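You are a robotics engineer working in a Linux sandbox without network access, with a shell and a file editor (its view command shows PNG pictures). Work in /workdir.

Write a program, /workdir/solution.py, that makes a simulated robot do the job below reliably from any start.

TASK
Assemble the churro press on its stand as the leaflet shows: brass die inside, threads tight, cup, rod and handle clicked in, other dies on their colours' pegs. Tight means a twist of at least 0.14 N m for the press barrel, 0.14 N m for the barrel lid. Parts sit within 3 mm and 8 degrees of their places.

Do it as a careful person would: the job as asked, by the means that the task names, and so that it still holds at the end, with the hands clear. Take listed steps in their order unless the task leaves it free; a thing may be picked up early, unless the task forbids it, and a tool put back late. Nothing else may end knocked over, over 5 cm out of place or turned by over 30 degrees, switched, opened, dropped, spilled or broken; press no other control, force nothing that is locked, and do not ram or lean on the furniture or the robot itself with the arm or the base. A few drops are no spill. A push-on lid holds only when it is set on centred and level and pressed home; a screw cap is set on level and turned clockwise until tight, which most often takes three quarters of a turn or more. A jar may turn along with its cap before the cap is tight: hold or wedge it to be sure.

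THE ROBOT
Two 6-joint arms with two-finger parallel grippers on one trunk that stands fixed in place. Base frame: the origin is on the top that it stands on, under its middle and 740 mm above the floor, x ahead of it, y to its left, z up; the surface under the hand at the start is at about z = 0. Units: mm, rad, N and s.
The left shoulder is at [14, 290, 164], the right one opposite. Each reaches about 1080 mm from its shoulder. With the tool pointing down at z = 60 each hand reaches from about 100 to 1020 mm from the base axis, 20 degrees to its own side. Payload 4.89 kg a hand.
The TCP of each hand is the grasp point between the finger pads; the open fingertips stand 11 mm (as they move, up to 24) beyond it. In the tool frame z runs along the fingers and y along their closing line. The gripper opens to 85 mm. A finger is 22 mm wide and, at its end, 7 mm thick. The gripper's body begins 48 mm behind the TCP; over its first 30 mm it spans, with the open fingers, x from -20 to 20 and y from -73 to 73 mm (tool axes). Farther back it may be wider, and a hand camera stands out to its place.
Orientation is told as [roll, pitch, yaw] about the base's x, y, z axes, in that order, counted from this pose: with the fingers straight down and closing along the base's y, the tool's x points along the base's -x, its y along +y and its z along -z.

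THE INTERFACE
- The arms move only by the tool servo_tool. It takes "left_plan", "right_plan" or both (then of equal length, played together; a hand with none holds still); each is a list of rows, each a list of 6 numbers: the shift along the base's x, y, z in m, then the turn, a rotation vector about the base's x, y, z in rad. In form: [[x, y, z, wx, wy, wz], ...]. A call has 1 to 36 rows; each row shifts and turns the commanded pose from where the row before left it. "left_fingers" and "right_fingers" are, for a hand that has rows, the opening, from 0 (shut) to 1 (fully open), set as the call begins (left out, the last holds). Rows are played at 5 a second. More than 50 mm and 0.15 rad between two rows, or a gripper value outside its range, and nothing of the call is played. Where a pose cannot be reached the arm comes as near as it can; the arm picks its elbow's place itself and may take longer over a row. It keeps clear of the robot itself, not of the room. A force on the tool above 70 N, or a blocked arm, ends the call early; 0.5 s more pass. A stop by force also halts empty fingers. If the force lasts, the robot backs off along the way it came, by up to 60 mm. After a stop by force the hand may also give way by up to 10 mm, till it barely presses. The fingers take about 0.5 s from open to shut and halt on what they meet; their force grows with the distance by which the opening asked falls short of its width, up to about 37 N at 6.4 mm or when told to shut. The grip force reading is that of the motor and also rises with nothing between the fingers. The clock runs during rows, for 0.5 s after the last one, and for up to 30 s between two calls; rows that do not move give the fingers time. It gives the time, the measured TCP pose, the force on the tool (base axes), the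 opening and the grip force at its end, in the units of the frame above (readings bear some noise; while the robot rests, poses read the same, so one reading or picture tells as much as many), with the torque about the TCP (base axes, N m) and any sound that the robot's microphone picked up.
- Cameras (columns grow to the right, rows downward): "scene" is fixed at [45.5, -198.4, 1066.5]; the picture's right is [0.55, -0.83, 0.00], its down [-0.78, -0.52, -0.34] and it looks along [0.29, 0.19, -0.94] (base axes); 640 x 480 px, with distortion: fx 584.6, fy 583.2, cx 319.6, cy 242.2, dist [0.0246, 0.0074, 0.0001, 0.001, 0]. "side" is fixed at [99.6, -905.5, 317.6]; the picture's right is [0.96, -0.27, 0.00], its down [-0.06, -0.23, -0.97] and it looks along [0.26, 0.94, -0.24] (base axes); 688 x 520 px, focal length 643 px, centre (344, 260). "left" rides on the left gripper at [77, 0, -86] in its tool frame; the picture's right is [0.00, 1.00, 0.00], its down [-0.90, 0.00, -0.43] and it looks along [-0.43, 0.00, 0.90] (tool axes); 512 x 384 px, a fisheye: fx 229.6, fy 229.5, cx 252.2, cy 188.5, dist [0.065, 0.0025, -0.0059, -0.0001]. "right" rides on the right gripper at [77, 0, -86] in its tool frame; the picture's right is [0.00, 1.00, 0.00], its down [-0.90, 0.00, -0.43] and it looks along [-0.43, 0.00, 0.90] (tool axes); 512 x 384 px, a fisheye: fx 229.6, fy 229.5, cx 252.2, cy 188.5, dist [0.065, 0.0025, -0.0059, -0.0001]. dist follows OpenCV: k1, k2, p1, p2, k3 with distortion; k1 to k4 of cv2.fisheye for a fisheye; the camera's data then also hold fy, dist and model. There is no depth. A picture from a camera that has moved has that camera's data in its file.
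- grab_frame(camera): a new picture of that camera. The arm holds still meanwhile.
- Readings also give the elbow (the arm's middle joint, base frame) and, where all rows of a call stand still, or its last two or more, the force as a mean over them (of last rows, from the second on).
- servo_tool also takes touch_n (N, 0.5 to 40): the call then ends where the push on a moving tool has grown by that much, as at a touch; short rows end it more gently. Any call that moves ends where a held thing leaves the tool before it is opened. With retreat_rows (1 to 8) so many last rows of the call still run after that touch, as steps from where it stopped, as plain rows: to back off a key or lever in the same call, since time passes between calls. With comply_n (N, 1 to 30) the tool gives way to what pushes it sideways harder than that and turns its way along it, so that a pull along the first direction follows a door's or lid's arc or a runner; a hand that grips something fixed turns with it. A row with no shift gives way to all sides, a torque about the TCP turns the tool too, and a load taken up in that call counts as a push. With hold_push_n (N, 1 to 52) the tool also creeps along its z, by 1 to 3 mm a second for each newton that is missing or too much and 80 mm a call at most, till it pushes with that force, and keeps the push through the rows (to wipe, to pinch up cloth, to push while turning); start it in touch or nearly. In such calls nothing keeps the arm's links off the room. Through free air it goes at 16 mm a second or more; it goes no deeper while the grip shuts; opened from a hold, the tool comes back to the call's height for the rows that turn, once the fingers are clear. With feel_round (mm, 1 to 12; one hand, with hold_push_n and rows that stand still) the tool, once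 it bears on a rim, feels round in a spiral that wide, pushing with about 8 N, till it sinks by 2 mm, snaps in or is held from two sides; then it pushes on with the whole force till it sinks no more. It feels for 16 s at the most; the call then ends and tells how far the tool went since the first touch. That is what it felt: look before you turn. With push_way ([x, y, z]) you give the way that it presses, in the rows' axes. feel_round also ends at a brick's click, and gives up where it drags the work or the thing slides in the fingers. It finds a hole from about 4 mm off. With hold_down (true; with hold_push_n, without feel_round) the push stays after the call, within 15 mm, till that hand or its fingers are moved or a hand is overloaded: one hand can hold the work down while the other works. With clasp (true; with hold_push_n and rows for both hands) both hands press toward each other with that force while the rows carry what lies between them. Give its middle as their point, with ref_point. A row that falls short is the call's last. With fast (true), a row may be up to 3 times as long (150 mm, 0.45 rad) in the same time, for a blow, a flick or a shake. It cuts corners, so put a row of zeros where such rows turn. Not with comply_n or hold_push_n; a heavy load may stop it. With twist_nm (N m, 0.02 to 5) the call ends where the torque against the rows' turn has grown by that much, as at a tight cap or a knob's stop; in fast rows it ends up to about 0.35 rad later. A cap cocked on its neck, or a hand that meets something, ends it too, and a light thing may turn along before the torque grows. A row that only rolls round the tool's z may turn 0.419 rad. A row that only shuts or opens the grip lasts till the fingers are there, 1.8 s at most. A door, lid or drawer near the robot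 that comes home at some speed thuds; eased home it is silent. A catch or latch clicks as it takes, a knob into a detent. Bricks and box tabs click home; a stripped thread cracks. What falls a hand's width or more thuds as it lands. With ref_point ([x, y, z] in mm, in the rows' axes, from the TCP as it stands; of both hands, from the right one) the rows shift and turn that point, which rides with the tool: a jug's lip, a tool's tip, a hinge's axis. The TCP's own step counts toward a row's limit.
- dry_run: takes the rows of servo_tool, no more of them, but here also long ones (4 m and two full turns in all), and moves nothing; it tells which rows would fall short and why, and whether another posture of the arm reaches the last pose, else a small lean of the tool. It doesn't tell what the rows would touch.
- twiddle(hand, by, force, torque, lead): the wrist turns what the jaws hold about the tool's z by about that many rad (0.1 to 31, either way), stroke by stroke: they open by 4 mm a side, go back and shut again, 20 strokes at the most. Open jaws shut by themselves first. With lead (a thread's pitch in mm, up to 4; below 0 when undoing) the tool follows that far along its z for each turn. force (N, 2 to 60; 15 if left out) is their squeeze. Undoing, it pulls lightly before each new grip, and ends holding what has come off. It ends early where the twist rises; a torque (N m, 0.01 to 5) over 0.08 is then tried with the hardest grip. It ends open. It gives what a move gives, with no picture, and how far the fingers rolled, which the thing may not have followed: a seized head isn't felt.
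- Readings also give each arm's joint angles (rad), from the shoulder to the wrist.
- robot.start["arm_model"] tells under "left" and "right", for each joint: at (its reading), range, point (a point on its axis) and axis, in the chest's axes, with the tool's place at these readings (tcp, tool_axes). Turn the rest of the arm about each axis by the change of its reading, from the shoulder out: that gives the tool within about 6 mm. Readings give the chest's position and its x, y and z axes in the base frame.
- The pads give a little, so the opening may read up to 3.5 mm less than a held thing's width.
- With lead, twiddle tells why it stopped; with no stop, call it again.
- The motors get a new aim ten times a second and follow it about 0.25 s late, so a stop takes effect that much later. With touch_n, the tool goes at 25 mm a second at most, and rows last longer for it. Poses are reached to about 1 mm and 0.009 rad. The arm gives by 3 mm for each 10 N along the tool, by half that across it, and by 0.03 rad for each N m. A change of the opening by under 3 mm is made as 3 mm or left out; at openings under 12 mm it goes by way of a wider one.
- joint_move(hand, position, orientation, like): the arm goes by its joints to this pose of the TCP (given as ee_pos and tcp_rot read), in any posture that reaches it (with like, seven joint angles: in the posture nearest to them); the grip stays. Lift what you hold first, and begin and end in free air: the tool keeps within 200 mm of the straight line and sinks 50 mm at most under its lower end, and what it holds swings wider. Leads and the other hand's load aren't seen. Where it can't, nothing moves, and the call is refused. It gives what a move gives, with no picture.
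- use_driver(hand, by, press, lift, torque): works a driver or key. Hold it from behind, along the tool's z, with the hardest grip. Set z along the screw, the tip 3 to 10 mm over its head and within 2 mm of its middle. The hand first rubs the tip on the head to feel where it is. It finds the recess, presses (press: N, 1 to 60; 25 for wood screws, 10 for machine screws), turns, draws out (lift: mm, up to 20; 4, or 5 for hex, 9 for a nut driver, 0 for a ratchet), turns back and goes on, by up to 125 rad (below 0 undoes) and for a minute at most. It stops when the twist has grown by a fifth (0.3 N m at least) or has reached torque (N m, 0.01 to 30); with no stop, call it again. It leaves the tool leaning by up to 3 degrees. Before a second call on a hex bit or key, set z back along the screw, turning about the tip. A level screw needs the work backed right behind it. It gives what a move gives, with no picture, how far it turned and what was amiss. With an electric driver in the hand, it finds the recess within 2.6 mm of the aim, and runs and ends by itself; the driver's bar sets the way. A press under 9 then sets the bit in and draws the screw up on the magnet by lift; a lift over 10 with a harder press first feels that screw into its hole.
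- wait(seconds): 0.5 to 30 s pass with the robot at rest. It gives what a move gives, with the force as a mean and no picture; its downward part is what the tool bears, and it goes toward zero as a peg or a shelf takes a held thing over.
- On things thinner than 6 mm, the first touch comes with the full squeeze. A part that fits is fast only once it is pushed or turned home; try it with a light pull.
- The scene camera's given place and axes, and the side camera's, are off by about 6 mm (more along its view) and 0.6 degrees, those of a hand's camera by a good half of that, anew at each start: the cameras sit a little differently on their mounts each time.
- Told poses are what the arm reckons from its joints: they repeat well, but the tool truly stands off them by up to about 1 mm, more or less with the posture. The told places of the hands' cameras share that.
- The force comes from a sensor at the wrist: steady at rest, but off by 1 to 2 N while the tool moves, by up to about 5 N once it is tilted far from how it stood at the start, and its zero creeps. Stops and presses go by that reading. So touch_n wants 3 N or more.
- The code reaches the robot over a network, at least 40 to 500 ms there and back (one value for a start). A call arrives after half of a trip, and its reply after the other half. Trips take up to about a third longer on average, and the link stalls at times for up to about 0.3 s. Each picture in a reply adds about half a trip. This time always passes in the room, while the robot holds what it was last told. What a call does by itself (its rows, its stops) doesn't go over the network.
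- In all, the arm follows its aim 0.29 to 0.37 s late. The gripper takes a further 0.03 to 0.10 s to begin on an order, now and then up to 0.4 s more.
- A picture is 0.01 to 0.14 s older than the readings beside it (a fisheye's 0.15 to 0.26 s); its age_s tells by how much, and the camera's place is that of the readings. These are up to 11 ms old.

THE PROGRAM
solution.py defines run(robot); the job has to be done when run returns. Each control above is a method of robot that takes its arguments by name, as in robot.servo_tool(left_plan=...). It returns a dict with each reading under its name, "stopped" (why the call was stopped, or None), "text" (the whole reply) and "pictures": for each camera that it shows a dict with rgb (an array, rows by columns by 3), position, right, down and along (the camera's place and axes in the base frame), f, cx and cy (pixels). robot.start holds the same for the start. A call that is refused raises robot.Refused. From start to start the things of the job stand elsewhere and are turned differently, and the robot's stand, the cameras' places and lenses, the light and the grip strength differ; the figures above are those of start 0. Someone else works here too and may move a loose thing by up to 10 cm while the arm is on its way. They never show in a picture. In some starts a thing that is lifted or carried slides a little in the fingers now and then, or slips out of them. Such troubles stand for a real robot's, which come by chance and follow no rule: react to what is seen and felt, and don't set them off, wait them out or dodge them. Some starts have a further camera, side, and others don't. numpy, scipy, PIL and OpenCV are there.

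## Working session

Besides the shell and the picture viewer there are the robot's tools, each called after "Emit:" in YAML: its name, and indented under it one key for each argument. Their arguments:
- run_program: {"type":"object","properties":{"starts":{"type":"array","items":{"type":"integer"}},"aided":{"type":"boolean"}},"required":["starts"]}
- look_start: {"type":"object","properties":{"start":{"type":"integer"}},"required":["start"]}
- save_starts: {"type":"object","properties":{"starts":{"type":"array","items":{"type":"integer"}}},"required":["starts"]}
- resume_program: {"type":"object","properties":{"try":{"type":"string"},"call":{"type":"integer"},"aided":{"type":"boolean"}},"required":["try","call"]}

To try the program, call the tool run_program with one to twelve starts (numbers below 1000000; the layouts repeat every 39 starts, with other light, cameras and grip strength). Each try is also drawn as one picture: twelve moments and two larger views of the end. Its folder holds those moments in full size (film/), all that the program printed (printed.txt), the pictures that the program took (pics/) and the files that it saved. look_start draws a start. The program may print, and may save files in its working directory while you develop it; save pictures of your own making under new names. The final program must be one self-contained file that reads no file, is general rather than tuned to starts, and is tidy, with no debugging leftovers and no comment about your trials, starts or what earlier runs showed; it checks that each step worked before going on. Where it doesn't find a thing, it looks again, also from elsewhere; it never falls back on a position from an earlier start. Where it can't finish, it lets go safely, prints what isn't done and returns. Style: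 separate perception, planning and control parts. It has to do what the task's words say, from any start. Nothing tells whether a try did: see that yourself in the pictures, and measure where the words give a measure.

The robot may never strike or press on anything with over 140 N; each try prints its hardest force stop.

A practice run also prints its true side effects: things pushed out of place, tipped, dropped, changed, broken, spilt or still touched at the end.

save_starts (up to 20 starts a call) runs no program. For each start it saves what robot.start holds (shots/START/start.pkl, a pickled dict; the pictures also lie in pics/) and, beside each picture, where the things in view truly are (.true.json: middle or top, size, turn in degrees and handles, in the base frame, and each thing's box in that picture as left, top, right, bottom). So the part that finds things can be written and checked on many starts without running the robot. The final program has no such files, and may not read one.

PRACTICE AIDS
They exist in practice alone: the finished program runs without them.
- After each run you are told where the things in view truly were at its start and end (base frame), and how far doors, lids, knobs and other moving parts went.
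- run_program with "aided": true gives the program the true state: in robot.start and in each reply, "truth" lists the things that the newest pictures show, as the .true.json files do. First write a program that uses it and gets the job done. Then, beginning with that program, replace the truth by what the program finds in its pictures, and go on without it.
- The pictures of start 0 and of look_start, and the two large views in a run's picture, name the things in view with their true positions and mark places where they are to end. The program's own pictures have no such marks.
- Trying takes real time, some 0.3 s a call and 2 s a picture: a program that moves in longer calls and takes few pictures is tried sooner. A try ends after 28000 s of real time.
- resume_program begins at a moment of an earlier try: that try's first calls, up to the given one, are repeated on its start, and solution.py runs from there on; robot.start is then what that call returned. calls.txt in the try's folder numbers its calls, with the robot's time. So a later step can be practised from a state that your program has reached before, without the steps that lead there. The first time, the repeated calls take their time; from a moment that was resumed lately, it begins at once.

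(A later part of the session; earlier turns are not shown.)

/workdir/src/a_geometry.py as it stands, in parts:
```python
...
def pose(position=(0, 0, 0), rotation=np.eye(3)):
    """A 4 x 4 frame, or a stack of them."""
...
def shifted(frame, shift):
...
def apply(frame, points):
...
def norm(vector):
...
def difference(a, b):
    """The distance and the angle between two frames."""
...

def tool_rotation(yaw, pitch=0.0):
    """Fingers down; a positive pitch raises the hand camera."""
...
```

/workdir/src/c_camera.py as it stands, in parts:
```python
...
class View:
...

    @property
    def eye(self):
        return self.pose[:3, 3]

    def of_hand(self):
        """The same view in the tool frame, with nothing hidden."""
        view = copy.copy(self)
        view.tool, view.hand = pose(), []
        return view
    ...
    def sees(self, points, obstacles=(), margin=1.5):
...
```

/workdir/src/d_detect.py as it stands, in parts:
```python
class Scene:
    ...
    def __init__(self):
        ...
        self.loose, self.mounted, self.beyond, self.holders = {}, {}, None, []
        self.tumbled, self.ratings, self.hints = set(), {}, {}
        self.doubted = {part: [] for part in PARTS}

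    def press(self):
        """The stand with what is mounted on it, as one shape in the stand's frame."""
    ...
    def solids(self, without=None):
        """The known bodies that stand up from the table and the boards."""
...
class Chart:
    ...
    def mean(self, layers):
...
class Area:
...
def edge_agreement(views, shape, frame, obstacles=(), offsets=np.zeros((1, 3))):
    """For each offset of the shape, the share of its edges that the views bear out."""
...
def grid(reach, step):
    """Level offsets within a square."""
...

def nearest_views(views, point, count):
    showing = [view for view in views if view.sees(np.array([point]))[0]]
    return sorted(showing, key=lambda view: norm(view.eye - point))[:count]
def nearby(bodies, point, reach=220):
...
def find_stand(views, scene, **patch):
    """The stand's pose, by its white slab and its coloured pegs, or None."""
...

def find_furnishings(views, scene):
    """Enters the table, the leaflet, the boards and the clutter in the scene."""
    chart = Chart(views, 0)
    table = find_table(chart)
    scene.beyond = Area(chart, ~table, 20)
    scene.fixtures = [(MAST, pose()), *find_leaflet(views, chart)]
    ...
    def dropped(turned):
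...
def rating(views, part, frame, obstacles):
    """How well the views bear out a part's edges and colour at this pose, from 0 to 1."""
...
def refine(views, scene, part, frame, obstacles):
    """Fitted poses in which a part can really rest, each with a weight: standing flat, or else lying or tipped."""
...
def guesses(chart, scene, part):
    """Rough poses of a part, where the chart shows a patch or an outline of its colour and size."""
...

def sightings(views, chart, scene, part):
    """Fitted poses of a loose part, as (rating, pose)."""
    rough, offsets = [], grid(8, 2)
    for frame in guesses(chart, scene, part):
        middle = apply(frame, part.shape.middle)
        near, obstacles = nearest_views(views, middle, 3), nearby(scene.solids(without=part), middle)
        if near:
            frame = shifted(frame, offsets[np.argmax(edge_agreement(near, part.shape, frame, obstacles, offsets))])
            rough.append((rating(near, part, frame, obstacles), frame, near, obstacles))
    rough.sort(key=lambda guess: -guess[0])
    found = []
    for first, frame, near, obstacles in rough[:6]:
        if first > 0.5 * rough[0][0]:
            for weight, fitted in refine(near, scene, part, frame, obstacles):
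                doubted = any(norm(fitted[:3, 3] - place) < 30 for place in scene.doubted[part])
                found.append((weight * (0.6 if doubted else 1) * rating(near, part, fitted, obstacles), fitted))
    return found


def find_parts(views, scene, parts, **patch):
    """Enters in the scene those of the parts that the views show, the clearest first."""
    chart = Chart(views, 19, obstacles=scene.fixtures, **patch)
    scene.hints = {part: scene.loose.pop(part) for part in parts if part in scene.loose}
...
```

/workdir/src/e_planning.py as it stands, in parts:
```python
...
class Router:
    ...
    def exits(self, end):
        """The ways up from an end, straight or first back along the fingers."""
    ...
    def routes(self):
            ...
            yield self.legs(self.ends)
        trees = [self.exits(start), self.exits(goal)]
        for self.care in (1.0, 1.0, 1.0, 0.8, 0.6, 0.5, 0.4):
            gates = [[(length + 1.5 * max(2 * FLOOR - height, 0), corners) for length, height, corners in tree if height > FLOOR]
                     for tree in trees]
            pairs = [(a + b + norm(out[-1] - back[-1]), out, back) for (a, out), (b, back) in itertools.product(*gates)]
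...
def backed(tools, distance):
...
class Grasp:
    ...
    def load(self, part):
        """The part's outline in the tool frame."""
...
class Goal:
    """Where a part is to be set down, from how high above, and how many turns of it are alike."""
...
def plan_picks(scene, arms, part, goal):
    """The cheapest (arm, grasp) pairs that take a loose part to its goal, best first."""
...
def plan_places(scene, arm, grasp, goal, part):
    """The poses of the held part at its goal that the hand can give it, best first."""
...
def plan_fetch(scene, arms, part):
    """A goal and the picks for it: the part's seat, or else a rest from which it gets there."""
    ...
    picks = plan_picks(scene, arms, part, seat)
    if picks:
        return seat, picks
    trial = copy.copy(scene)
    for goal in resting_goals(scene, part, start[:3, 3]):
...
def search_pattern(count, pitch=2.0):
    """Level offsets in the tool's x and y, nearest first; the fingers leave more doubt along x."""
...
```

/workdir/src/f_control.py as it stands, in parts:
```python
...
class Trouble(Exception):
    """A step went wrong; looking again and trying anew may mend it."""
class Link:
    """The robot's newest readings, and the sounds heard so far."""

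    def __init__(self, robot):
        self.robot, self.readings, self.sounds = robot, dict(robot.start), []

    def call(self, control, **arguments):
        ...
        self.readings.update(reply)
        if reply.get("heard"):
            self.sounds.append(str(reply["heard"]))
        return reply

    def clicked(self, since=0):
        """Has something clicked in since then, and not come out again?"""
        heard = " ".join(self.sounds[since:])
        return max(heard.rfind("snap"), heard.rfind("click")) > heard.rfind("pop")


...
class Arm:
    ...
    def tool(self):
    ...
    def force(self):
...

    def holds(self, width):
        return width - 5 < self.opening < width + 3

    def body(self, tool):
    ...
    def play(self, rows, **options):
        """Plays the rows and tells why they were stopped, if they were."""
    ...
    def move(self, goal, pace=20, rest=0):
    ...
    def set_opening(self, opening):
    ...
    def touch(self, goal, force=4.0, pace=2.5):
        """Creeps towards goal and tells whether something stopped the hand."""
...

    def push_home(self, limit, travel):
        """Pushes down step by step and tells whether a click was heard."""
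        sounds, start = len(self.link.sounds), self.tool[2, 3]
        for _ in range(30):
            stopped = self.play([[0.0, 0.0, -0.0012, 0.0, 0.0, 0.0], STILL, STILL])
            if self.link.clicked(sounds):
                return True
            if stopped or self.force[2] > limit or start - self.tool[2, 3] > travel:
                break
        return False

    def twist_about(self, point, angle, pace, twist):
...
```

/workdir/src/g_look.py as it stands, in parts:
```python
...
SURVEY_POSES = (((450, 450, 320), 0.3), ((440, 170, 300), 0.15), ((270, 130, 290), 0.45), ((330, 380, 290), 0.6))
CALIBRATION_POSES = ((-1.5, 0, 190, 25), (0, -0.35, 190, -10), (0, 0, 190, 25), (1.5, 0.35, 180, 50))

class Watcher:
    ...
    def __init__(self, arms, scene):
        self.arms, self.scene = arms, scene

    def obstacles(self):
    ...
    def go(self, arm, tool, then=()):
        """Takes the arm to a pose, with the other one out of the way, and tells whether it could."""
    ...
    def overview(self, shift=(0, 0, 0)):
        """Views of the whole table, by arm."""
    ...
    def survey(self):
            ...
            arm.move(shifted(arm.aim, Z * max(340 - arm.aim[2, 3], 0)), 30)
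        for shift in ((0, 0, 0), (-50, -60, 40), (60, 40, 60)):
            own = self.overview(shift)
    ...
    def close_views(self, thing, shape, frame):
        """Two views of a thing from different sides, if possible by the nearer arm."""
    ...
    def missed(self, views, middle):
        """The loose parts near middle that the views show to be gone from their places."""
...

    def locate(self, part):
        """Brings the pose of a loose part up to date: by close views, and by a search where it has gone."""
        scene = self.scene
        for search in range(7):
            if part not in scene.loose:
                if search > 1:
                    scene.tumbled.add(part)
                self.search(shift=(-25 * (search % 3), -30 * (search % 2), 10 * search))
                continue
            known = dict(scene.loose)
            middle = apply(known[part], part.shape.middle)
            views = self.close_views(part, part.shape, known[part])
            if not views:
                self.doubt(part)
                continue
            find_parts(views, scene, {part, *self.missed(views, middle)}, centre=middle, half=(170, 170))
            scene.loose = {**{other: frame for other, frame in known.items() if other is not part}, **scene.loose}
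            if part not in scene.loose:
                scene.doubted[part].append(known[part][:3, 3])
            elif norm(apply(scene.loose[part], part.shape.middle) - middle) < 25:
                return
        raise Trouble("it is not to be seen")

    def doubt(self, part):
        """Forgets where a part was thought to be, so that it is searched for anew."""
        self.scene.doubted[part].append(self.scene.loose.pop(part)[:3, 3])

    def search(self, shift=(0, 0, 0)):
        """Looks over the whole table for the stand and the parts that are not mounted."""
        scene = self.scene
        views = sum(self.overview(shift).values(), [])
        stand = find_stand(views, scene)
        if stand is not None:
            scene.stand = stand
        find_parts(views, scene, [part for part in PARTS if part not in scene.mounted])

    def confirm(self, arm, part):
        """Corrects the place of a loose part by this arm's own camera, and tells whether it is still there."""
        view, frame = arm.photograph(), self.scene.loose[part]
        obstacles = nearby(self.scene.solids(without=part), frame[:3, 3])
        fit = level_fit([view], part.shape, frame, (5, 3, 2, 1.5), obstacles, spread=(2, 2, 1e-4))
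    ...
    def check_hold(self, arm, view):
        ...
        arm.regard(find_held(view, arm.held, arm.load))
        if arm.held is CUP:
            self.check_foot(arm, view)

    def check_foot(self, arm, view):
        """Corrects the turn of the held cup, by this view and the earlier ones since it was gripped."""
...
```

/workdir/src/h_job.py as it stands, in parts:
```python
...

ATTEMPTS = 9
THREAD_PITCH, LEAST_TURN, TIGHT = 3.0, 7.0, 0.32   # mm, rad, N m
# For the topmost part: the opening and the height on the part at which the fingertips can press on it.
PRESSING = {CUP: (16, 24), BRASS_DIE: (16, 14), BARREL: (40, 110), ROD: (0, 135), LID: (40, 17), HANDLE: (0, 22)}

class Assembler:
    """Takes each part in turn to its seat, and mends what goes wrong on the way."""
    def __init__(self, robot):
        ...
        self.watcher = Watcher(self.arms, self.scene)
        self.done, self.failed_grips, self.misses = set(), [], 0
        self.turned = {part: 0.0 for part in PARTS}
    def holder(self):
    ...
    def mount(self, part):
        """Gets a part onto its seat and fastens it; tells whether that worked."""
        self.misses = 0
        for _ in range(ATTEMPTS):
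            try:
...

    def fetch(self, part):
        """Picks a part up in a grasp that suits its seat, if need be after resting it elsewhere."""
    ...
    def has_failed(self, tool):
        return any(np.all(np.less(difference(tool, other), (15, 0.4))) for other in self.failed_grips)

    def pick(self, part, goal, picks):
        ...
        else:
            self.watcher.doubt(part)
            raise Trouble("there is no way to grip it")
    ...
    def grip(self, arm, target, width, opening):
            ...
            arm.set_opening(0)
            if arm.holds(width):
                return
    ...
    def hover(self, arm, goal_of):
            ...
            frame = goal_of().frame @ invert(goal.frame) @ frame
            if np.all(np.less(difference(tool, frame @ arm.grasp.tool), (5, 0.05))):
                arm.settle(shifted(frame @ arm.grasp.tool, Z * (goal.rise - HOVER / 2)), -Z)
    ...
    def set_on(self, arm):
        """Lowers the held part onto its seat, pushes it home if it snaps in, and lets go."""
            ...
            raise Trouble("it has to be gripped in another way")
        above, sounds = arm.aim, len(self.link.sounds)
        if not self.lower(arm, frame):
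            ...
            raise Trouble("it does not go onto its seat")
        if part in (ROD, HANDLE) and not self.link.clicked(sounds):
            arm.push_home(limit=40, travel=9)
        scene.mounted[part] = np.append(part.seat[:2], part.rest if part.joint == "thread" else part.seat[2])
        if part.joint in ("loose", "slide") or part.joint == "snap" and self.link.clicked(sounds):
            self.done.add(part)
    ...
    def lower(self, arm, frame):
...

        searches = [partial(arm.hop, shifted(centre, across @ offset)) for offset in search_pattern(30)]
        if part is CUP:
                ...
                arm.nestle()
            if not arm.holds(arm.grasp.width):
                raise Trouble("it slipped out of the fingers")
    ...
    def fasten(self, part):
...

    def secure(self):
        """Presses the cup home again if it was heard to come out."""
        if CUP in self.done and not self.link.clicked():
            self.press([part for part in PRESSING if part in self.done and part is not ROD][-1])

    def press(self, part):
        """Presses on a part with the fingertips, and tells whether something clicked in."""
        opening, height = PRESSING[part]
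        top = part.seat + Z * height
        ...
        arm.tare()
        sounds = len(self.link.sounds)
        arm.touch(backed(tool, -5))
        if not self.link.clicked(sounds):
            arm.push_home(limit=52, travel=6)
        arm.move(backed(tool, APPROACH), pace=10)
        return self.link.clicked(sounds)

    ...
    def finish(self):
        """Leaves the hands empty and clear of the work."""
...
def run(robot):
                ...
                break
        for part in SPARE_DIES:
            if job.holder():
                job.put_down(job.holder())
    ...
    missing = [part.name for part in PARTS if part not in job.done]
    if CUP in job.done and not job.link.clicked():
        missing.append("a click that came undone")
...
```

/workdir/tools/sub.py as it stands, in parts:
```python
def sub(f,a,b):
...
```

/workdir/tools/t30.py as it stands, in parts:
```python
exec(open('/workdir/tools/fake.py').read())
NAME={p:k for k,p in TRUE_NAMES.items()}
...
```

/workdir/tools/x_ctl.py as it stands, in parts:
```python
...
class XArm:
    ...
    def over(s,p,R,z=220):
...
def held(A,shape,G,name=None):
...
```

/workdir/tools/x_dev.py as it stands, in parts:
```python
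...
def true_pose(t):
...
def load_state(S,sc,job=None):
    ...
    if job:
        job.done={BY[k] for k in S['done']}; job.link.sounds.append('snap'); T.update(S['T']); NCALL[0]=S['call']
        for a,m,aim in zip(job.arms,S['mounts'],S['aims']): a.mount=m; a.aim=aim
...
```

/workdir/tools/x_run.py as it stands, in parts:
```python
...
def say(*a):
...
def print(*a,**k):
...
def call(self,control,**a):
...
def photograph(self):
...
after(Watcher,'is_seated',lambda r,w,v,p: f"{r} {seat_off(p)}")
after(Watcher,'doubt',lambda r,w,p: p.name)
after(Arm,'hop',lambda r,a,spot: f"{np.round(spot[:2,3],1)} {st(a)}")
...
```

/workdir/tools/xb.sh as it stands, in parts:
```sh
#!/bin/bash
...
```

```bash
cd /workdir; cat > /tmp/ed2.py <<'E'
import sys; sys.path.insert(0,'/workdir/tools')
from sub import sub
# control
sub('f_','''    """The robot's newest readings, and the sounds heard so far."""
''','''    """The robot's newest readings, and how many joints were heard to click in and not to come out again."""
''')
sub('f_','self.robot, self.readings, self.sounds = robot, dict(robot.start), []','self.robot, self.readings, self.clicks = robot, dict(robot.start), 0')
sub('f_','''        if reply.get("heard"):
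            self.sounds.append(str(reply["heard"]))
        return reply

    def clicked(self, since=0):
        """Has something clicked in since then, and not come out again?"""
        heard = " ".join(self.sounds[since:])
        return max(heard.rfind("snap"), heard.rfind("click")) > heard.rfind("pop")
''','''        heard = str(reply.get("heard"))
        self.clicks += heard.count("snap") + heard.count("click") - heard.count("pop")
        return reply
''')
sub('f_','''    def push_home(self, limit, travel):
        """Pushes down step by step and tells whether a click was heard."""
        sounds, start = len(self.link.sounds), self.tool[2, 3]
        for _ in range(30):
            stopped = self.play([[0.0, 0.0, -0.0012, 0.0, 0.0, 0.0], STILL, STILL])
            if self.link.clicked(sounds):
                return True
            if stopped or self.force[2] > limit or start - self.tool[2, 3] > travel:
                break
        return False
''','''    def push_home(self, clicks, limit, travel):
        """Pushes down step by step till so many joints in all have clicked in."""
        start = self.tool[2, 3]
        for _ in range(30):
            if self.link.clicks >= clicks or self.force[2] > limit or start - self.tool[2, 3] > travel:
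                break
            if self.play([[0.0, 0.0, -0.0012, 0.0, 0.0, 0.0], STILL, STILL]):
                break
''')
sub('f_','''    def holds(self, width):
        return width - 5 < self.opening < width + 3
''','''    @property
    def is_empty(self):
        """Have the fingers, told to shut, met each other?"""
        return self.opening < 3

    def spans(self, width):
        return width - 5 < self.opening < width + 3
''')
# planning
sub('e_','''            gates = [[(length + 1.5 * max(2 * FLOOR - height, 0), corners) for length, height, corners in tree if height > FLOOR]
                     for tree in trees]''','''            gates = [[(length + 1.5 * max(cruise - height, 0), corners) for length, height, corners in tree if height > FLOOR]
                     for tree in trees]''')
sub('e_','''        trees = [self.exits(start), self.exits(goal)]
''','''        trees, cruise = [self.exits(start), self.exits(goal)], FLOOR if len(self.load) else 2 * FLOOR
''')
sub('e_','''    if picks:
        return seat, picks
    trial''','''    if picks or not plan_picks(scene, arms, part, Goal(start, 25)):
        return seat, picks
    trial''')
# scene
sub('d_','self.tumbled, self.ratings, self.hints = set(), {}, {}','self.tumbled, self.ratings, self.hints, self.fallen = set(), {}, {}, {}')
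s=open('/workdir/src/d_detect.py').read()
a=s.index('def sightings('); b=s.index('def find_parts(')
s=s[:a]+'''def sightings(views, chart, scene, part):
    """Fitted poses of a loose part, as (rating, pose)."""
    def merit(frame, near, obstacles):
        doubted = any(norm(frame[:3, 3] - place) < 30 for place in scene.doubted[part])
        novelty = np.mean([view.novelty(apply(frame, part.core)) for view in near]) if part in scene.tumbled else 1
        return rating(near, part, frame, obstacles) * (0.6 if doubted else 1) * min(1.0, 0.55 + 0.6 * novelty)

    rough, offsets = [], grid(8, 2)
    for frame in guesses(chart, scene, part):
        middle = apply(frame, part.shape.middle)
        obstacles = nearby(scene.solids(without=part), middle)
        near = nearest_views(views, middle, 3, scene.fixtures)
        if near:
            frame = shifted(frame, offsets[np.argmax(edge_agreement(near, part.shape, frame, obstacles, offsets))])
            rough.append((merit(frame, near, obstacles), frame, near, obstacles))
    rough.sort(key=lambda guess: -guess[0])
    return [(weight * merit(fitted, near, obstacles), fitted)
            for first, frame, near, obstacles in rough[:6] if first > 0.5 * rough[0][0]
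            for weight, fitted in refine(near, scene, part, frame, obstacles)]


'''+s[b:]
s=s.replace('''def nearest_views(views, point, count):
    showing = [view for view in views if view.sees(np.array([point]))[0]]''','''def nearest_views(views, point, count, obstacles=()):
    showing = [view for view in views if view.sees(np.array([point]), obstacles)[0]]''')
open('/workdir/src/d_detect.py','w').write(s)
# watcher
sub('g_','''        self.arms, self.scene = arms, scene
''','''        self.arms, self.scene, self.first_views = arms, scene, []
''')
sub('g_','''        find_furnishings(views, scene)
        find_parts(views, scene, PARTS)

    def calibrate''','''        find_furnishings(views, scene)
        find_parts(views, scene, PARTS)
        self.first_views = views

    def calibrate''')
sub('g_','for shift in ((0, 0, 0), (-50, -60, 40), (60, 40, 60)):','for shift in SURVEY_SHIFTS:')
sub('g_','''CALIBRATION_POSES =''','''SURVEY_SHIFTS = ((0, 0, 0), (-50, -60, 40), (60, 40, 60))
CALIBRATION_POSES =''')
s=open('/workdir/src/g_look.py').read()
a=s.index('    def locate('); b=s.index('    def confirm(')
s=s[:a]+'''    def locate(self, part):
        """Brings the pose of a loose part up to date: by close views, and by a search where it has gone."""
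        scene, searches = self.scene, 0
        for _ in range(7):
            if part not in scene.loose:
                if searches == len(SURVEY_SHIFTS):
                    break
                self.search(SURVEY_SHIFTS[searches])
                searches += 1
            frame = scene.loose.get(part, scene.fallen.get(part))
            if frame is not None and self.inspect(part, frame):
                return
            if searches and part not in scene.loose:
                scene.tumbled.add(part)
        raise Trouble("it is not to be seen")

    def inspect(self, part, frame):
        """Looks closely for a part around a pose, and tells whether it is right there."""
        scene, middle = self.scene, apply(frame, part.shape.middle)
        others = {other: place for other, place in scene.loose.items() if other is not part}
        views = self.close_views(part, part.shape, frame)
        if views:
            find_parts(views, scene, {part, *self.missed(views, middle)}, centre=middle, half=(170, 170))
            scene.loose = {**others, **scene.loose}
        if not views or part not in scene.loose:
            self.doubt(part, frame)
        return part in scene.loose and norm(apply(scene.loose[part], part.shape.middle) - middle) < 25

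    def doubt(self, part, frame):
        """Forgets where a part was thought to be, so that it is searched for anew."""
        self.scene.loose.pop(part, None)
        self.scene.doubted[part].append(frame[:3, 3])

    def search(self, shift=(0, 0, 0)):
        """Looks over the whole table for the stand and the parts that are not mounted."""
        scene, known = self.scene, dict(self.scene.loose)
        views = sum(self.overview(shift).values(), [])
        for view in views:
            view.before = next((first for first in self.first_views if is_near(first.tool, view.tool, 5, 0.05)), None)
        stand = find_stand(views, scene)
        if stand is not None:
            scene.stand = stand
        find_parts(views, scene, [part for part in PARTS if part not in scene.mounted])
        scene.loose = {**known, **scene.loose}

'''+s[b:]
s=s.replace('''        if arm.held is CUP:
            self.check_foot(arm, view)''','''        if arm.held is CUP and len(arm.load_views) < 2:
            self.check_foot(arm, view)''')
open('/workdir/src/g_look.py','w').write(s)
sub('a_','''def tool_rotation(''','''def is_near(a, b, distance, angle):
    return bool(np.all(np.less(difference(a, b), (distance, angle))))


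def tool_rotation(''')
# job
sub('h_','any(np.all(np.less(difference(tool, other), (15, 0.4))) for other','any(is_near(tool, other, 15, 0.4) for other')
sub('h_','np.all(np.less(difference(tool, frame @ arm.grasp.tool), (5, 0.05)))','is_near(tool, frame @ arm.grasp.tool, 5, 0.05)')
sub('h_','self.watcher.doubt(part)','self.watcher.doubt(part, scene.loose[part])')
sub('h_','''ATTEMPTS = 9
''','''ATTEMPTS, PATIENCE = 12, 1200.0   # for each part; s
''')
sub('h_','''# For the topmost part: the opening and the height on the part at which the fingertips can press on it.
PRESSING = {CUP: (16, 24), BRASS_DIE: (16, 14), BARREL: (40, 110), ROD: (0, 135), LID: (40, 17), HANDLE: (0, 22)}''','''# For the parts that click in: the opening and the height on the part at which the fingertips press on it.
PRESSING = {CUP: (16, 24), ROD: (0, 135), HANDLE: (0, 22)}''')
sub('h_','self.done, self.failed_grips, self.misses = set(), [], 0','self.done, self.failed_grips, self.misses, self.clicks_due = set(), [], 0, 0')
s=open('/workdir/src/h_job.py').read()
a=s.index('        self.misses = 0\n'); b=s.index('    def fetch(')
s=s[:a]+'''        self.misses, self.clicks_due, began = 0, self.link.clicks + 1, self.link.readings["clock"]
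        for _ in range(ATTEMPTS):
            try:
                if part not in self.scene.mounted:
                    self.set_on(self.holder() or self.fetch(part))
                if part not in self.done:
                    self.fasten(part)
                return True
            except Trouble as trouble:
                print(f"{part.name}: {trouble}")
                self.note_losses()
            if self.link.readings["clock"] > began + PATIENCE:
                break
        return False

    def note_losses(self):
        """Takes note of a part that has slipped out of the fingers."""
        arm = self.holder()
        if arm:
            arm.play([STILL] * 4)
            if arm.is_empty:
                self.scene.fallen[arm.held] = shifted(arm.load, Z * (20 - apply(arm.load, arm.held.shape.middle)[2]))
                self.scene.tumbled.add(arm.held)
                arm.held = None

    def unmount(self, part):
        """Takes note that a part is not on its seat after all."""
        self.scene.loose[part] = self.scene.fallen[part] = self.scene.stand @ pose(self.scene.mounted.pop(part))
        self.scene.tumbled.add(part)
        self.done.discard(part)
        self.turned[part] = 0.0

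'''+s[b:]
a=s.index('    def secure('); b=s.index('    def press(')
s=s[:a]+'''    def secure(self):
        """Presses on the handle, and so on all the click joints below it, if one was heard to come out."""
        self.clicks_due = len(PRESSING)
        for _ in range(2):
            if HANDLE in self.done and self.link.clicks < self.clicks_due:
                self.press(HANDLE)

'''+s[b:]
open('/workdir/src/h_job.py','w').write(s)
sub('h_','if arm.holds(width):','if arm.spans(width):')
sub('h_','if not arm.holds(arm.grasp.width):','if arm.is_empty:')
sub('h_','above, sounds = arm.aim, len(self.link.sounds)','above = arm.aim')
sub('h_','''        if part in (ROD, HANDLE) and not self.link.clicked(sounds):
            arm.push_home(limit=40, travel=9)''','''        if part in (ROD, HANDLE):
            arm.push_home(self.clicks_due, limit=40, travel=9)''')
sub('h_','part.joint == "snap" and self.link.clicked(sounds):','part.joint == "snap" and self.link.clicks >= self.clicks_due:')
sub('h_','search_pattern(30)]','search_pattern(min(8 + 12 * self.misses, 32))]')
sub('h_','''        sounds = len(self.link.sounds)
        arm.touch(backed(tool, -5))
        if not self.link.clicked(sounds):
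            arm.push_home(limit=52, travel=6)
        arm.move(backed(tool, APPROACH), pace=10)
        return self.link.clicked(sounds)''','''        arm.touch(backed(tool, -5))
        arm.push_home(self.clicks_due, limit=50, travel=6)
        arm.move(backed(tool, APPROACH), pace=10)
        return self.link.clicks >= self.clicks_due''')
sub('h_','''"""Presses on a part with the fingertips, and tells whether something clicked in."""''','''"""Presses on a part with the fingertips, and tells whether the clicks that are due were heard."""''')
sub('h_','''                break
        for part in SPARE_DIES:''','''                break
        job.secure()
        for part in SPARE_DIES:''')
sub('h_','if CUP in job.done and not job.link.clicked():','if HANDLE in job.done and job.link.clicks < len(PRESSING):')
E
python3 /tmp/ed2.py
sed -i "s/job.link.sounds.append('snap'); /job.link.clicks=len(job.done\&set(PRESSING)); /" tools/x_dev.py
sed -i "s/after(Watcher,'doubt',lambda r,w,p: p.name)/after(Watcher,'doubt',lambda r,w,p,f: p.name)\nafter(Watcher,'inspect',lambda r,w,p,f: None if r else 'False '+(f'{w.scene.ratings[p]:.2f} '+terr(p,w.scene.loose[p]) if p in w.scene.loose else ''))/; s/lambda r,a,\*b,\*\*k: f\"{r} {st(a)}\")/lambda r,a,*b,**k: f\"{a.link.clicks} {st(a)}\")/" tools/x_run.py
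cat > tools/x_drop.py <<'E'

# ---- practice only: lets parts fall on their way to get pictures of tumbled parts
_follow=Arm.follow
def follow(self,tools,pace,rest=0):
    if self.held and J.get('budget') is not None:
        tools=np.array(tools); P=np.vstack([self.aim[:3,3],tools[:,:3,3]]); run=np.cumsum(np.linalg.norm(np.diff(P,axis=0),axis=1))
        if run[-1]>J['budget']:
            k=int(np.searchsorted(run,J['budget'])); J['budget']=None
            _follow(self,tools[:k+1],pace,2); say('DROP',self.held.name,np.round(self.load[:3,3]))
            self.play([STILL]*5,**{self.side+'_fingers':min((self.grasp.width+5)/85,1)}); self.set_opening(0)
            raise Trouble('let fall')
        J['budget']-=run[-1]
    _follow(self,tools,pace,rest)
Arm.follow=follow
def drop_run(robot):
    job=Assembler(robot); W=job.watcher; sc=job.scene; W.survey(); rng=np.random.default_rng(int(abs(sc.stand[0,3])*100))
    J['part']=CUP; dump_state(job); dropped=[]
    for part in (CUP,BARREL,PISTON,ROD,LID,RING,HANDLE):
        J['part']=part
        try:
            if part is BARREL or norm(apply(sc.loose[part],part.shape.middle)-T[NAME[part]]['centre'])>2.2: W.locate(part)
            goal,picks=plan_fetch(sc,job.arms,part); arm=job.pick(part,goal,picks)
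            frame=plan_places(sc,arm,arm.grasp,goal,part)[0]; over=shifted(frame@arm.grasp.tool,Z*goal.rise)
            J['budget']=rng.uniform(0.05,0.95)*norm(over[:3,3]-arm.aim[:3,3]); W.go(arm,over); arm.move(shifted(arm.aim,Z*J['budget']+Z))
        except Exception as e:
            say('..',part.name,e); J['budget']=None
            if job.holder():
                arm=job.holder(); job.note_losses(); arm.move(shifted(arm.aim,Z*60)); robot.wait(seconds=4); arm.photograph(); job.link.call('grab_frame',camera='scene')
                t=T[NAME[part]]; say('LANDED',part.name,t['centre'],'yaw',t['yaw'],'tilt',t['tilt'],'moved',round(norm((sc.fallen[part][:3,3]-t['centre'])[:2])))
                sc.loose[part]=true_pose(t); dropped.append(part)
    for part in dropped: del sc.loose[part]
    J['part']=HANDLE; dump_state(job); W.search(); found=dict(sc.loose)
    for part in dropped: sc.loose[part]=true_pose(T[NAME[part]])
    for part in dropped:
        J['part']=part; t=T[NAME[part]]; say('FINAL',part.name,t['centre'],'yaw',t['yaw'],'tilt',t['tilt'],terr(part,found[part]) if part in found else 'NONE')
        if t['centre'][2]>0: W.close_views(part,part.shape,sc.loose[part])
    job.finish()
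E
tools/xb.sh; cat tools/x_drop.py >> solution.py; echo 'run=drop_run' >> solution.py; python3 -m py_compile solution.py
```

```text
(no output)
```

Emit:
run_program:
  starts: [11,12,13,14,15,17]
  aided: true

```text
start 11: the program ran to its end; ended at 573 s after 304 calls; force stops 0; side effects: none; picture: runs/024_start11/film.png
truly, at the start (base frame, mm): marble stand middle [265.0, -13.0, 19.0], turned 79.0 degrees; red churro die middle [154.0, 255.0, 7.0], turned 32.0 degrees; green churro die middle [378.0, 224.0, 15.0], turned 68.0 degrees; blue churro die middle [306.0, 340.0, 15.0], turned -152.0 degrees; black churro die middle [333.0, 410.0, 15.0], turned -66.0 degrees; brass churro die middle [461.0, 236.0, 15.0], turned -2.0 degrees; piston middle [535.0, -405.0, 17.0], turned -151.0 degrees; buffer ring middle [366.0, -411.0, 16.0], turned -151.0 degrees; nozzle cup middle [475.0, 355.0, 23.0], turned -90.0 degrees; press barrel middle [521.0, -125.0, 27.0], turned -132.0 degrees; piston rod middle [469.0, -395.0, 76.0], turned -98.0 degrees; barrel lid middle [416.0, -344.0, 17.0], turned 72.0 degrees; cross handle middle [290.0, -206.0, 19.0], turned 44.0 degrees; churro press leaflet middle [670.0, 20.0, 133.0], turned -90.0 degrees; churro press board middle [386.0, -307.0, 10.0], turned -98.0 degrees
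truly, at the end (base frame, mm): marble stand middle [265.0, -13.0, 19.0], turned 79.0 degrees; red churro die middle [154.0, 255.0, 7.0], turned 32.0 degrees; green churro die middle [377.0, 223.0, 15.0], turned 68.0 degrees; blue churro die middle [306.0, 340.0, 15.0], turned -152.0 degrees; black churro die middle [333.0, 410.0, 15.0], turned -66.0 degrees; brass churro die middle [461.0, 236.0, 15.0], turned -2.0 degrees; piston middle [422.0, -244.0, 21.0], turned -106.0 degrees; buffer ring middle [354.0, -366.0, 16.0], turned -144.0 degrees; nozzle cup middle [417.0, 253.0, 24.0], turned -117.0 degrees; press barrel middle [503.0, 32.0, 27.0], turned 59.0 degrees; piston rod middle [455.0, -46.0, 7.0], turned 42.0 degrees; barrel lid middle [401.0, -309.0, 17.0], turned 80.0 degrees; cross handle middle [280.0, -149.0, 26.0], turned 47.0 degrees; churro press board middle [375.0, 335.0, 4.0], turned -90.0 degrees; churro press board middle [386.0, -307.0, 10.0], turned -98.0 degrees; yellow t-shirt middle [668.0, 423.0, 36.0], its own corners (two of the hem, then the upper outer ends) [[589.0, 416.0, 5.0], [661.0, 427.0, 5.0], [720.0, 326.0, 5.0], [611.0, 498.0, 5.0]], the middle of its top edge [752.0, 403.0, 9.0], 20% lying open

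start 12: the program ran to its end; ended at 491 s after 288 calls; force stops 0; side effects: none; picture: runs/024_start12/film.png
truly, at the start (base frame, mm): marble stand middle [284.0, 126.0, 19.0], turned -16.0 degrees; red churro die middle [253.0, 320.0, 15.0], turned 83.0 degrees; green churro die middle [325.0, 315.0, 15.0], turned -90.0 degrees; blue churro die middle [234.0, 442.0, 15.0], turned 67.0 degrees; black churro die middle [325.0, 395.0, 15.0], turned -90.0 degrees; brass churro die middle [401.0, 287.0, 15.0], turned 118.0 degrees; piston middle [353.0, -376.0, 21.0], turned -105.0 degrees; buffer ring middle [480.0, -343.0, 8.0], turned 107.0 degrees; nozzle cup middle [425.0, 405.0, 23.0], turned -90.0 degrees; press barrel middle [412.0, -237.0, 35.0], turned 62.0 degrees; piston rod middle [412.0, -347.0, 76.0], turned -92.0 degrees; barrel lid middle [299.0, -287.0, 17.0], turned 166.0 degrees; cross handle middle [251.0, -157.0, 19.0], turned 86.0 degrees; churro press leaflet middle [602.0, -28.0, 133.0], turned -95.0 degrees; churro press board middle [320.0, -269.0, 10.0], turned -92.0 degrees; yellow t-shirt middle [608.0, 485.0, 36.0], its own corners (two of the hem, then the upper outer ends) [[529.0, 480.0, 5.0], [601.0, 489.0, 5.0], [657.0, 386.0, 5.0], [553.0, 561.0, 5.0]], the middle of its top edge [691.0, 463.0, 9.0], 20% lying open
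truly, at the end (base frame, mm): marble stand middle [284.0, 126.0, 19.0], turned -16.0 degrees; red churro die middle [253.0, 320.0, 15.0], turned 83.0 degrees; green churro die middle [325.0, 315.0, 15.0], turned -90.0 degrees; blue churro die middle [234.0, 442.0, 15.0], turned 67.0 degrees; black churro die middle [325.0, 395.0, 15.0], turned -90.0 degrees; brass churro die middle [401.0, 287.0, 15.0], turned 118.0 degrees; piston middle [296.0, -63.0, 13.0], turned -46.0 degrees; buffer ring middle [326.0, 29.0, 8.0], turned 164.0 degrees; nozzle cup middle [310.0, 178.0, 34.0], turned -109.0 degrees; press barrel middle [425.0, -183.0, 35.0], turned -10.0 degrees; piston rod middle [327.0, -228.0, 15.0], turned -171.0 degrees; barrel lid middle [298.0, -287.0, 17.0], turned 166.0 degrees; cross handle middle [257.0, -103.0, 15.0], turned 104.0 degrees; yellow t-shirt middle [608.0, 485.0, 36.0], its own corners (two of the hem, then the upper outer ends) [[529.0, 480.0, 5.0], [601.0, 489.0, 5.0], [657.0, 386.0, 5.0], [553.0, 561.0, 5.0]], the middle of its top edge [691.0, 463.0, 9.0], 20% lying open; washing basin middle [605.0, 475.0, 30.0], turned -90.0 degrees; churro press board middle [325.0, 385.0, 4.0], turned -90.0 degrees

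start 13: the program ran to its end; ended at 574 s after 306 calls; force stops 0; side effects: none; picture: runs/024_start13/film.png
truly, at the start (base frame, mm): marble stand middle [218.0, -75.0, 19.0], turned -20.0 degrees; red churro die middle [128.0, 246.0, 7.0], turned -4.0 degrees; green churro die middle [286.0, 273.0, 15.0], turned -1.0 degrees; blue churro die middle [211.0, 363.0, 15.0], turned -11.0 degrees; black churro die middle [282.0, 385.0, 15.0], turned -107.0 degrees; brass churro die middle [401.0, 234.0, 15.0], turned 1.0 degrees; piston middle [480.0, -379.0, 18.0], turned 152.0 degrees; buffer ring middle [293.0, -395.0, 16.0], turned -36.0 degrees; nozzle cup middle [426.0, 352.0, 23.0], turned -90.0 degrees; press barrel middle [448.0, -231.0, 33.0], turned -35.0 degrees; piston rod middle [420.0, -390.0, 76.0], turned -90.0 degrees; barrel lid middle [297.0, -318.0, 17.0], turned -27.0 degrees; cross handle middle [207.0, -249.0, 19.0], turned 111.0 degrees; churro press leaflet middle [627.0, 38.0, 133.0], turned -88.0 degrees; yellow t-shirt middle [619.0, 423.0, 36.0], its own corners (two of the hem, then the upper outer ends) [[540.0, 417.0, 5.0], [611.0, 427.0, 5.0], [669.0, 325.0, 5.0], [563.0, 499.0, 5.0]], the middle of its top edge [702.0, 402.0, 9.0], 20% lying open; washing basin middle [616.0, 414.0, 30.0], turned -89.0 degrees
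truly, at the end (base frame, mm): marble stand middle [218.0, -75.0, 19.0], turned -20.0 degrees; red churro die middle [128.0, 246.0, 7.0], turned -4.0 degrees; green churro die middle [286.0, 273.0, 15.0], turned -1.0 degrees; blue churro die middle [211.0, 363.0, 15.0], turned -11.0 degrees; black churro die middle [282.0, 385.0, 15.0], turned -107.0 degrees; brass churro die middle [402.0, 234.0, 15.0], turned 1.0 degrees; piston middle [234.0, -177.0, 16.0], turned 90.0 degrees; buffer ring middle [347.0, -37.0, 12.0], turned 39.0 degrees; nozzle cup middle [408.0, 331.0, 23.0], turned 77.0 degrees; press barrel middle [328.0, -208.0, 33.0], turned 153.0 degrees; piston rod middle [290.0, -189.0, 68.0], turned -58.0 degrees; barrel lid middle [289.0, -292.0, 17.0], turned -24.0 degrees; cross handle middle [227.0, -126.0, 31.0], turned 150.0 degrees; yellow t-shirt middle [619.0, 423.0, 36.0], its own corners (two of the hem, then the upper outer ends) [[540.0, 417.0, 5.0], [611.0, 427.0, 5.0], [669.0, 325.0, 5.0], [563.0, 499.0, 5.0]], the middle of its top edge [702.0, 402.0, 9.0], 20% lying open; washing basin middle [616.0, 414.0, 30.0], turned -89.0 degrees; churro press board middle [326.0, 331.0, 4.0], turned -90.0 degrees

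start 14: the program ran to its end; ended at 572 s after 303 calls; force stops 0; side effects: none; picture: runs/024_start14/film.png
truly, at the start (base frame, mm): marble stand middle [229.0, -78.0, 19.0], turned -10.0 degrees; red churro die middle [79.0, 184.0, 7.0], turned -46.0 degrees; green churro die middle [359.0, 200.0, 15.0], turned 38.0 degrees; blue churro die middle [279.0, 364.0, 15.0], turned -129.0 degrees; black churro die middle [325.0, 295.0, 15.0], turned -90.0 degrees; brass churro die middle [276.0, 163.0, 14.0], turned 77.0 degrees; piston middle [303.0, -326.0, 21.0], turned 134.0 degrees; buffer ring middle [276.0, -459.0, 16.0], turned 171.0 degrees; nozzle cup middle [425.0, 305.0, 23.0], turned -90.0 degrees; press barrel middle [464.0, -258.0, 33.0], turned 94.0 degrees; piston rod middle [408.0, -445.0, 76.0], turned -92.0 degrees; barrel lid middle [297.0, -234.0, 14.0], turned 94.0 degrees; cross handle middle [222.0, -398.0, 19.0], turned 94.0 degrees; churro press leaflet middle [624.0, -43.0, 133.0], turned -89.0 degrees; churro press board middle [316.0, -366.0, 10.0], turned -92.0 degrees; yellow t-shirt middle [617.0, 375.0, 36.0], its own corners (two of the hem, then the upper outer ends) [[538.0, 373.0, 5.0], [610.0, 380.0, 5.0], [663.0, 276.0, 5.0], [565.0, 454.0, 5.0]], the middle of its top edge [700.0, 351.0, 9.0], 20% lying open
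truly, at the end (base frame, mm): marble stand middle [229.0, -78.0, 19.0], turned -10.0 degrees; red churro die middle [79.0, 184.0, 7.0], turned -46.0 degrees; green churro die middle [359.0, 200.0, 15.0], turned 38.0 degrees; blue churro die middle [279.0, 364.0, 15.0], turned -129.0 degrees; black churro die middle [325.0, 295.0, 15.0], turned -90.0 degrees; brass churro die middle [276.0, 163.0, 14.0], turned 77.0 degrees; piston middle [282.0, -183.0, 13.0], turned 129.0 degrees; buffer ring middle [256.0, -323.0, 16.0], turned -170.0 degrees; nozzle cup middle [299.0, 48.0, 15.0], turned -166.0 degrees; press barrel middle [377.0, -193.0, 27.0], turned 153.0 degrees; piston rod middle [198.0, -176.0, 17.0], turned -57.0 degrees; barrel lid middle [295.0, -223.0, 20.0], turned 90.0 degrees; cross handle middle [221.0, -313.0, 19.0], turned 85.0 degrees; yellow t-shirt middle [617.0, 375.0, 36.0], its own corners (two of the hem, then the upper outer ends) [[538.0, 373.0, 5.0], [610.0, 380.0, 5.0], [663.0, 276.0, 5.0], [565.0, 454.0, 5.0]], the middle of its top edge [700.0, 351.0, 9.0], 20% lying open; churro press board middle [316.0, -366.0, 10.0], turned -92.0 degrees; washing basin middle [614.0, 366.0, 30.0], turned -92.0 degrees

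start 15: the program ran to its end; ended at 580 s after 281 calls; force stops 0; side effects: none; picture: runs/024_start15/film.png
truly, at the start (base frame, mm): marble stand middle [312.0, 91.0, 19.0], turned 10.0 degrees; red churro die middle [187.0, 300.0, 15.0], turned 50.0 degrees; green churro die middle [328.0, 259.0, 13.0], turned 33.0 degrees; blue churro die middle [213.0, 382.0, 15.0], turned -84.0 degrees; black churro die middle [269.0, 437.0, 15.0], turned 158.0 degrees; brass churro die middle [394.0, 264.0, 13.0], turned -2.0 degrees; piston middle [470.0, -376.0, 18.0], turned -175.0 degrees; buffer ring middle [292.0, -288.0, 16.0], turned -113.0 degrees; nozzle cup middle [411.0, 412.0, 23.0], turned -84.0 degrees; press barrel middle [481.0, -236.0, 32.0], turned 65.0 degrees; piston rod middle [411.0, -366.0, 76.0], turned -95.0 degrees; barrel lid middle [328.0, -178.0, 17.0], turned -49.0 degrees; cross handle middle [223.0, -240.0, 19.0], turned 92.0 degrees; churro press leaflet middle [590.0, 96.0, 133.0], turned -88.0 degrees; churro press board middle [324.0, -282.0, 10.0], turned -95.0 degrees
truly, at the end (base frame, mm): marble stand middle [312.0, 91.0, 19.0], turned 10.0 degrees; red churro die middle [187.0, 300.0, 15.0], turned 50.0 degrees; green churro die middle [320.0, 271.0, 15.0], turned 12.0 degrees; blue churro die middle [213.0, 382.0, 15.0], turned -84.0 degrees; black churro die middle [269.0, 437.0, 15.0], turned 158.0 degrees; brass churro die middle [394.0, 264.0, 13.0], turned -2.0 degrees; piston middle [503.0, -429.0, 13.0], turned 159.0 degrees; buffer ring middle [278.0, 41.0, 27.0], turned -25.0 degrees; nozzle cup middle [352.0, 210.0, 15.0], turned -127.0 degrees; press barrel middle [477.0,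 -19.0, 27.0], turned 173.0 degrees; piston rod middle [319.0, 67.0, 37.0], turned 11.0 degrees; barrel lid middle [316.0, -38.0, 9.0], turned -31.0 degrees; cross handle middle [239.0, -239.0, 19.0], turned 89.0 degrees; yellow t-shirt middle [608.0, 484.0, 36.0], its own corners (two of the hem, then the upper outer ends) [[529.0, 479.0, 5.0], [601.0, 489.0, 5.0], [657.0, 386.0, 5.0], [553.0, 561.0, 5.0]], the middle of its top edge [692.0, 462.0, 9.0], 20% lying open; washing basin middle [605.0, 475.0, 30.0], turned -90.0 degrees; churro press board middle [314.0, 382.0, 4.0], turned -84.0 degrees

start 17: the program ran to its end; ended at 583 s after 313 calls; force stops 0; side effects: none; picture: runs/024_start17/film.png
truly, at the start (base frame, mm): marble stand middle [286.0, 67.0, 19.0], turned 134.0 degrees; red churro die middle [97.0, 295.0, 7.0], turned 179.0 degrees; green churro die middle [399.0, 280.0, 15.0], turned -100.0 degrees; blue churro die middle [212.0, 400.0, 15.0], turned -180.0 degrees; black churro die middle [249.0, 464.0, 15.0], turned 126.0 degrees; brass churro die middle [465.0, 292.0, 15.0], turned 174.0 degrees; piston middle [451.0, -388.0, 17.0], turned 126.0 degrees; buffer ring middle [374.0, -244.0, 16.0], turned 172.0 degrees; nozzle cup middle [425.0, 405.0, 23.0], turned -90.0 degrees; press barrel middle [404.0, -123.0, 32.0], turned 58.0 degrees; piston rod middle [395.0, -334.0, 76.0], turned -90.0 degrees; barrel lid middle [327.0, -362.0, 17.0], turned 49.0 degrees; cross handle middle [44.0, -169.0, 11.0], turned 42.0 degrees; churro press leaflet middle [608.0, 31.0, 133.0], turned -84.0 degrees; churro press board middle [300.0, -259.0, 10.0], turned -90.0 degrees
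truly, at the end (base frame, mm): marble stand middle [286.0, 67.0, 19.0], turned 134.0 degrees; red churro die middle [97.0, 295.0, 7.0], turned 179.0 degrees; green churro die middle [400.0, 279.0, 15.0], turned -101.0 degrees; blue churro die middle [212.0, 400.0, 15.0], turned -180.0 degrees; black churro die middle [249.0, 464.0, 15.0], turned 126.0 degrees; brass churro die middle [465.0, 292.0, 15.0], turned 174.0 degrees; piston middle [447.0, -379.0, 19.0], turned 139.0 degrees; buffer ring middle [373.0, -244.0, 16.0], turned 171.0 degrees; nozzle cup middle [382.0, 309.0, 32.0], turned -110.0 degrees; press barrel middle [407.0, -124.0, 32.0], turned 59.0 degrees; piston rod middle [328.0, -137.0, 13.0], turned -168.0 degrees; barrel lid middle [323.0, -325.0, 17.0], turned 58.0 degrees; cross handle middle [194.0, 9.0, 11.0], turned -16.0 degrees; yellow t-shirt middle [617.0, 494.0, 36.0], its own corners (two of the hem, then the upper outer ends) [[538.0, 492.0, 5.0], [610.0, 499.0, 5.0], [662.0, 393.0, 5.0], [565.0, 573.0, 5.0]], the middle of its top edge [700.0, 469.0, 9.0], 21% lying open; churro press board middle [325.0, 385.0, 4.0], turned -90.0 degrees; washing basin middle [614.0, 485.0, 30.0], turned -92.0 degrees
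```

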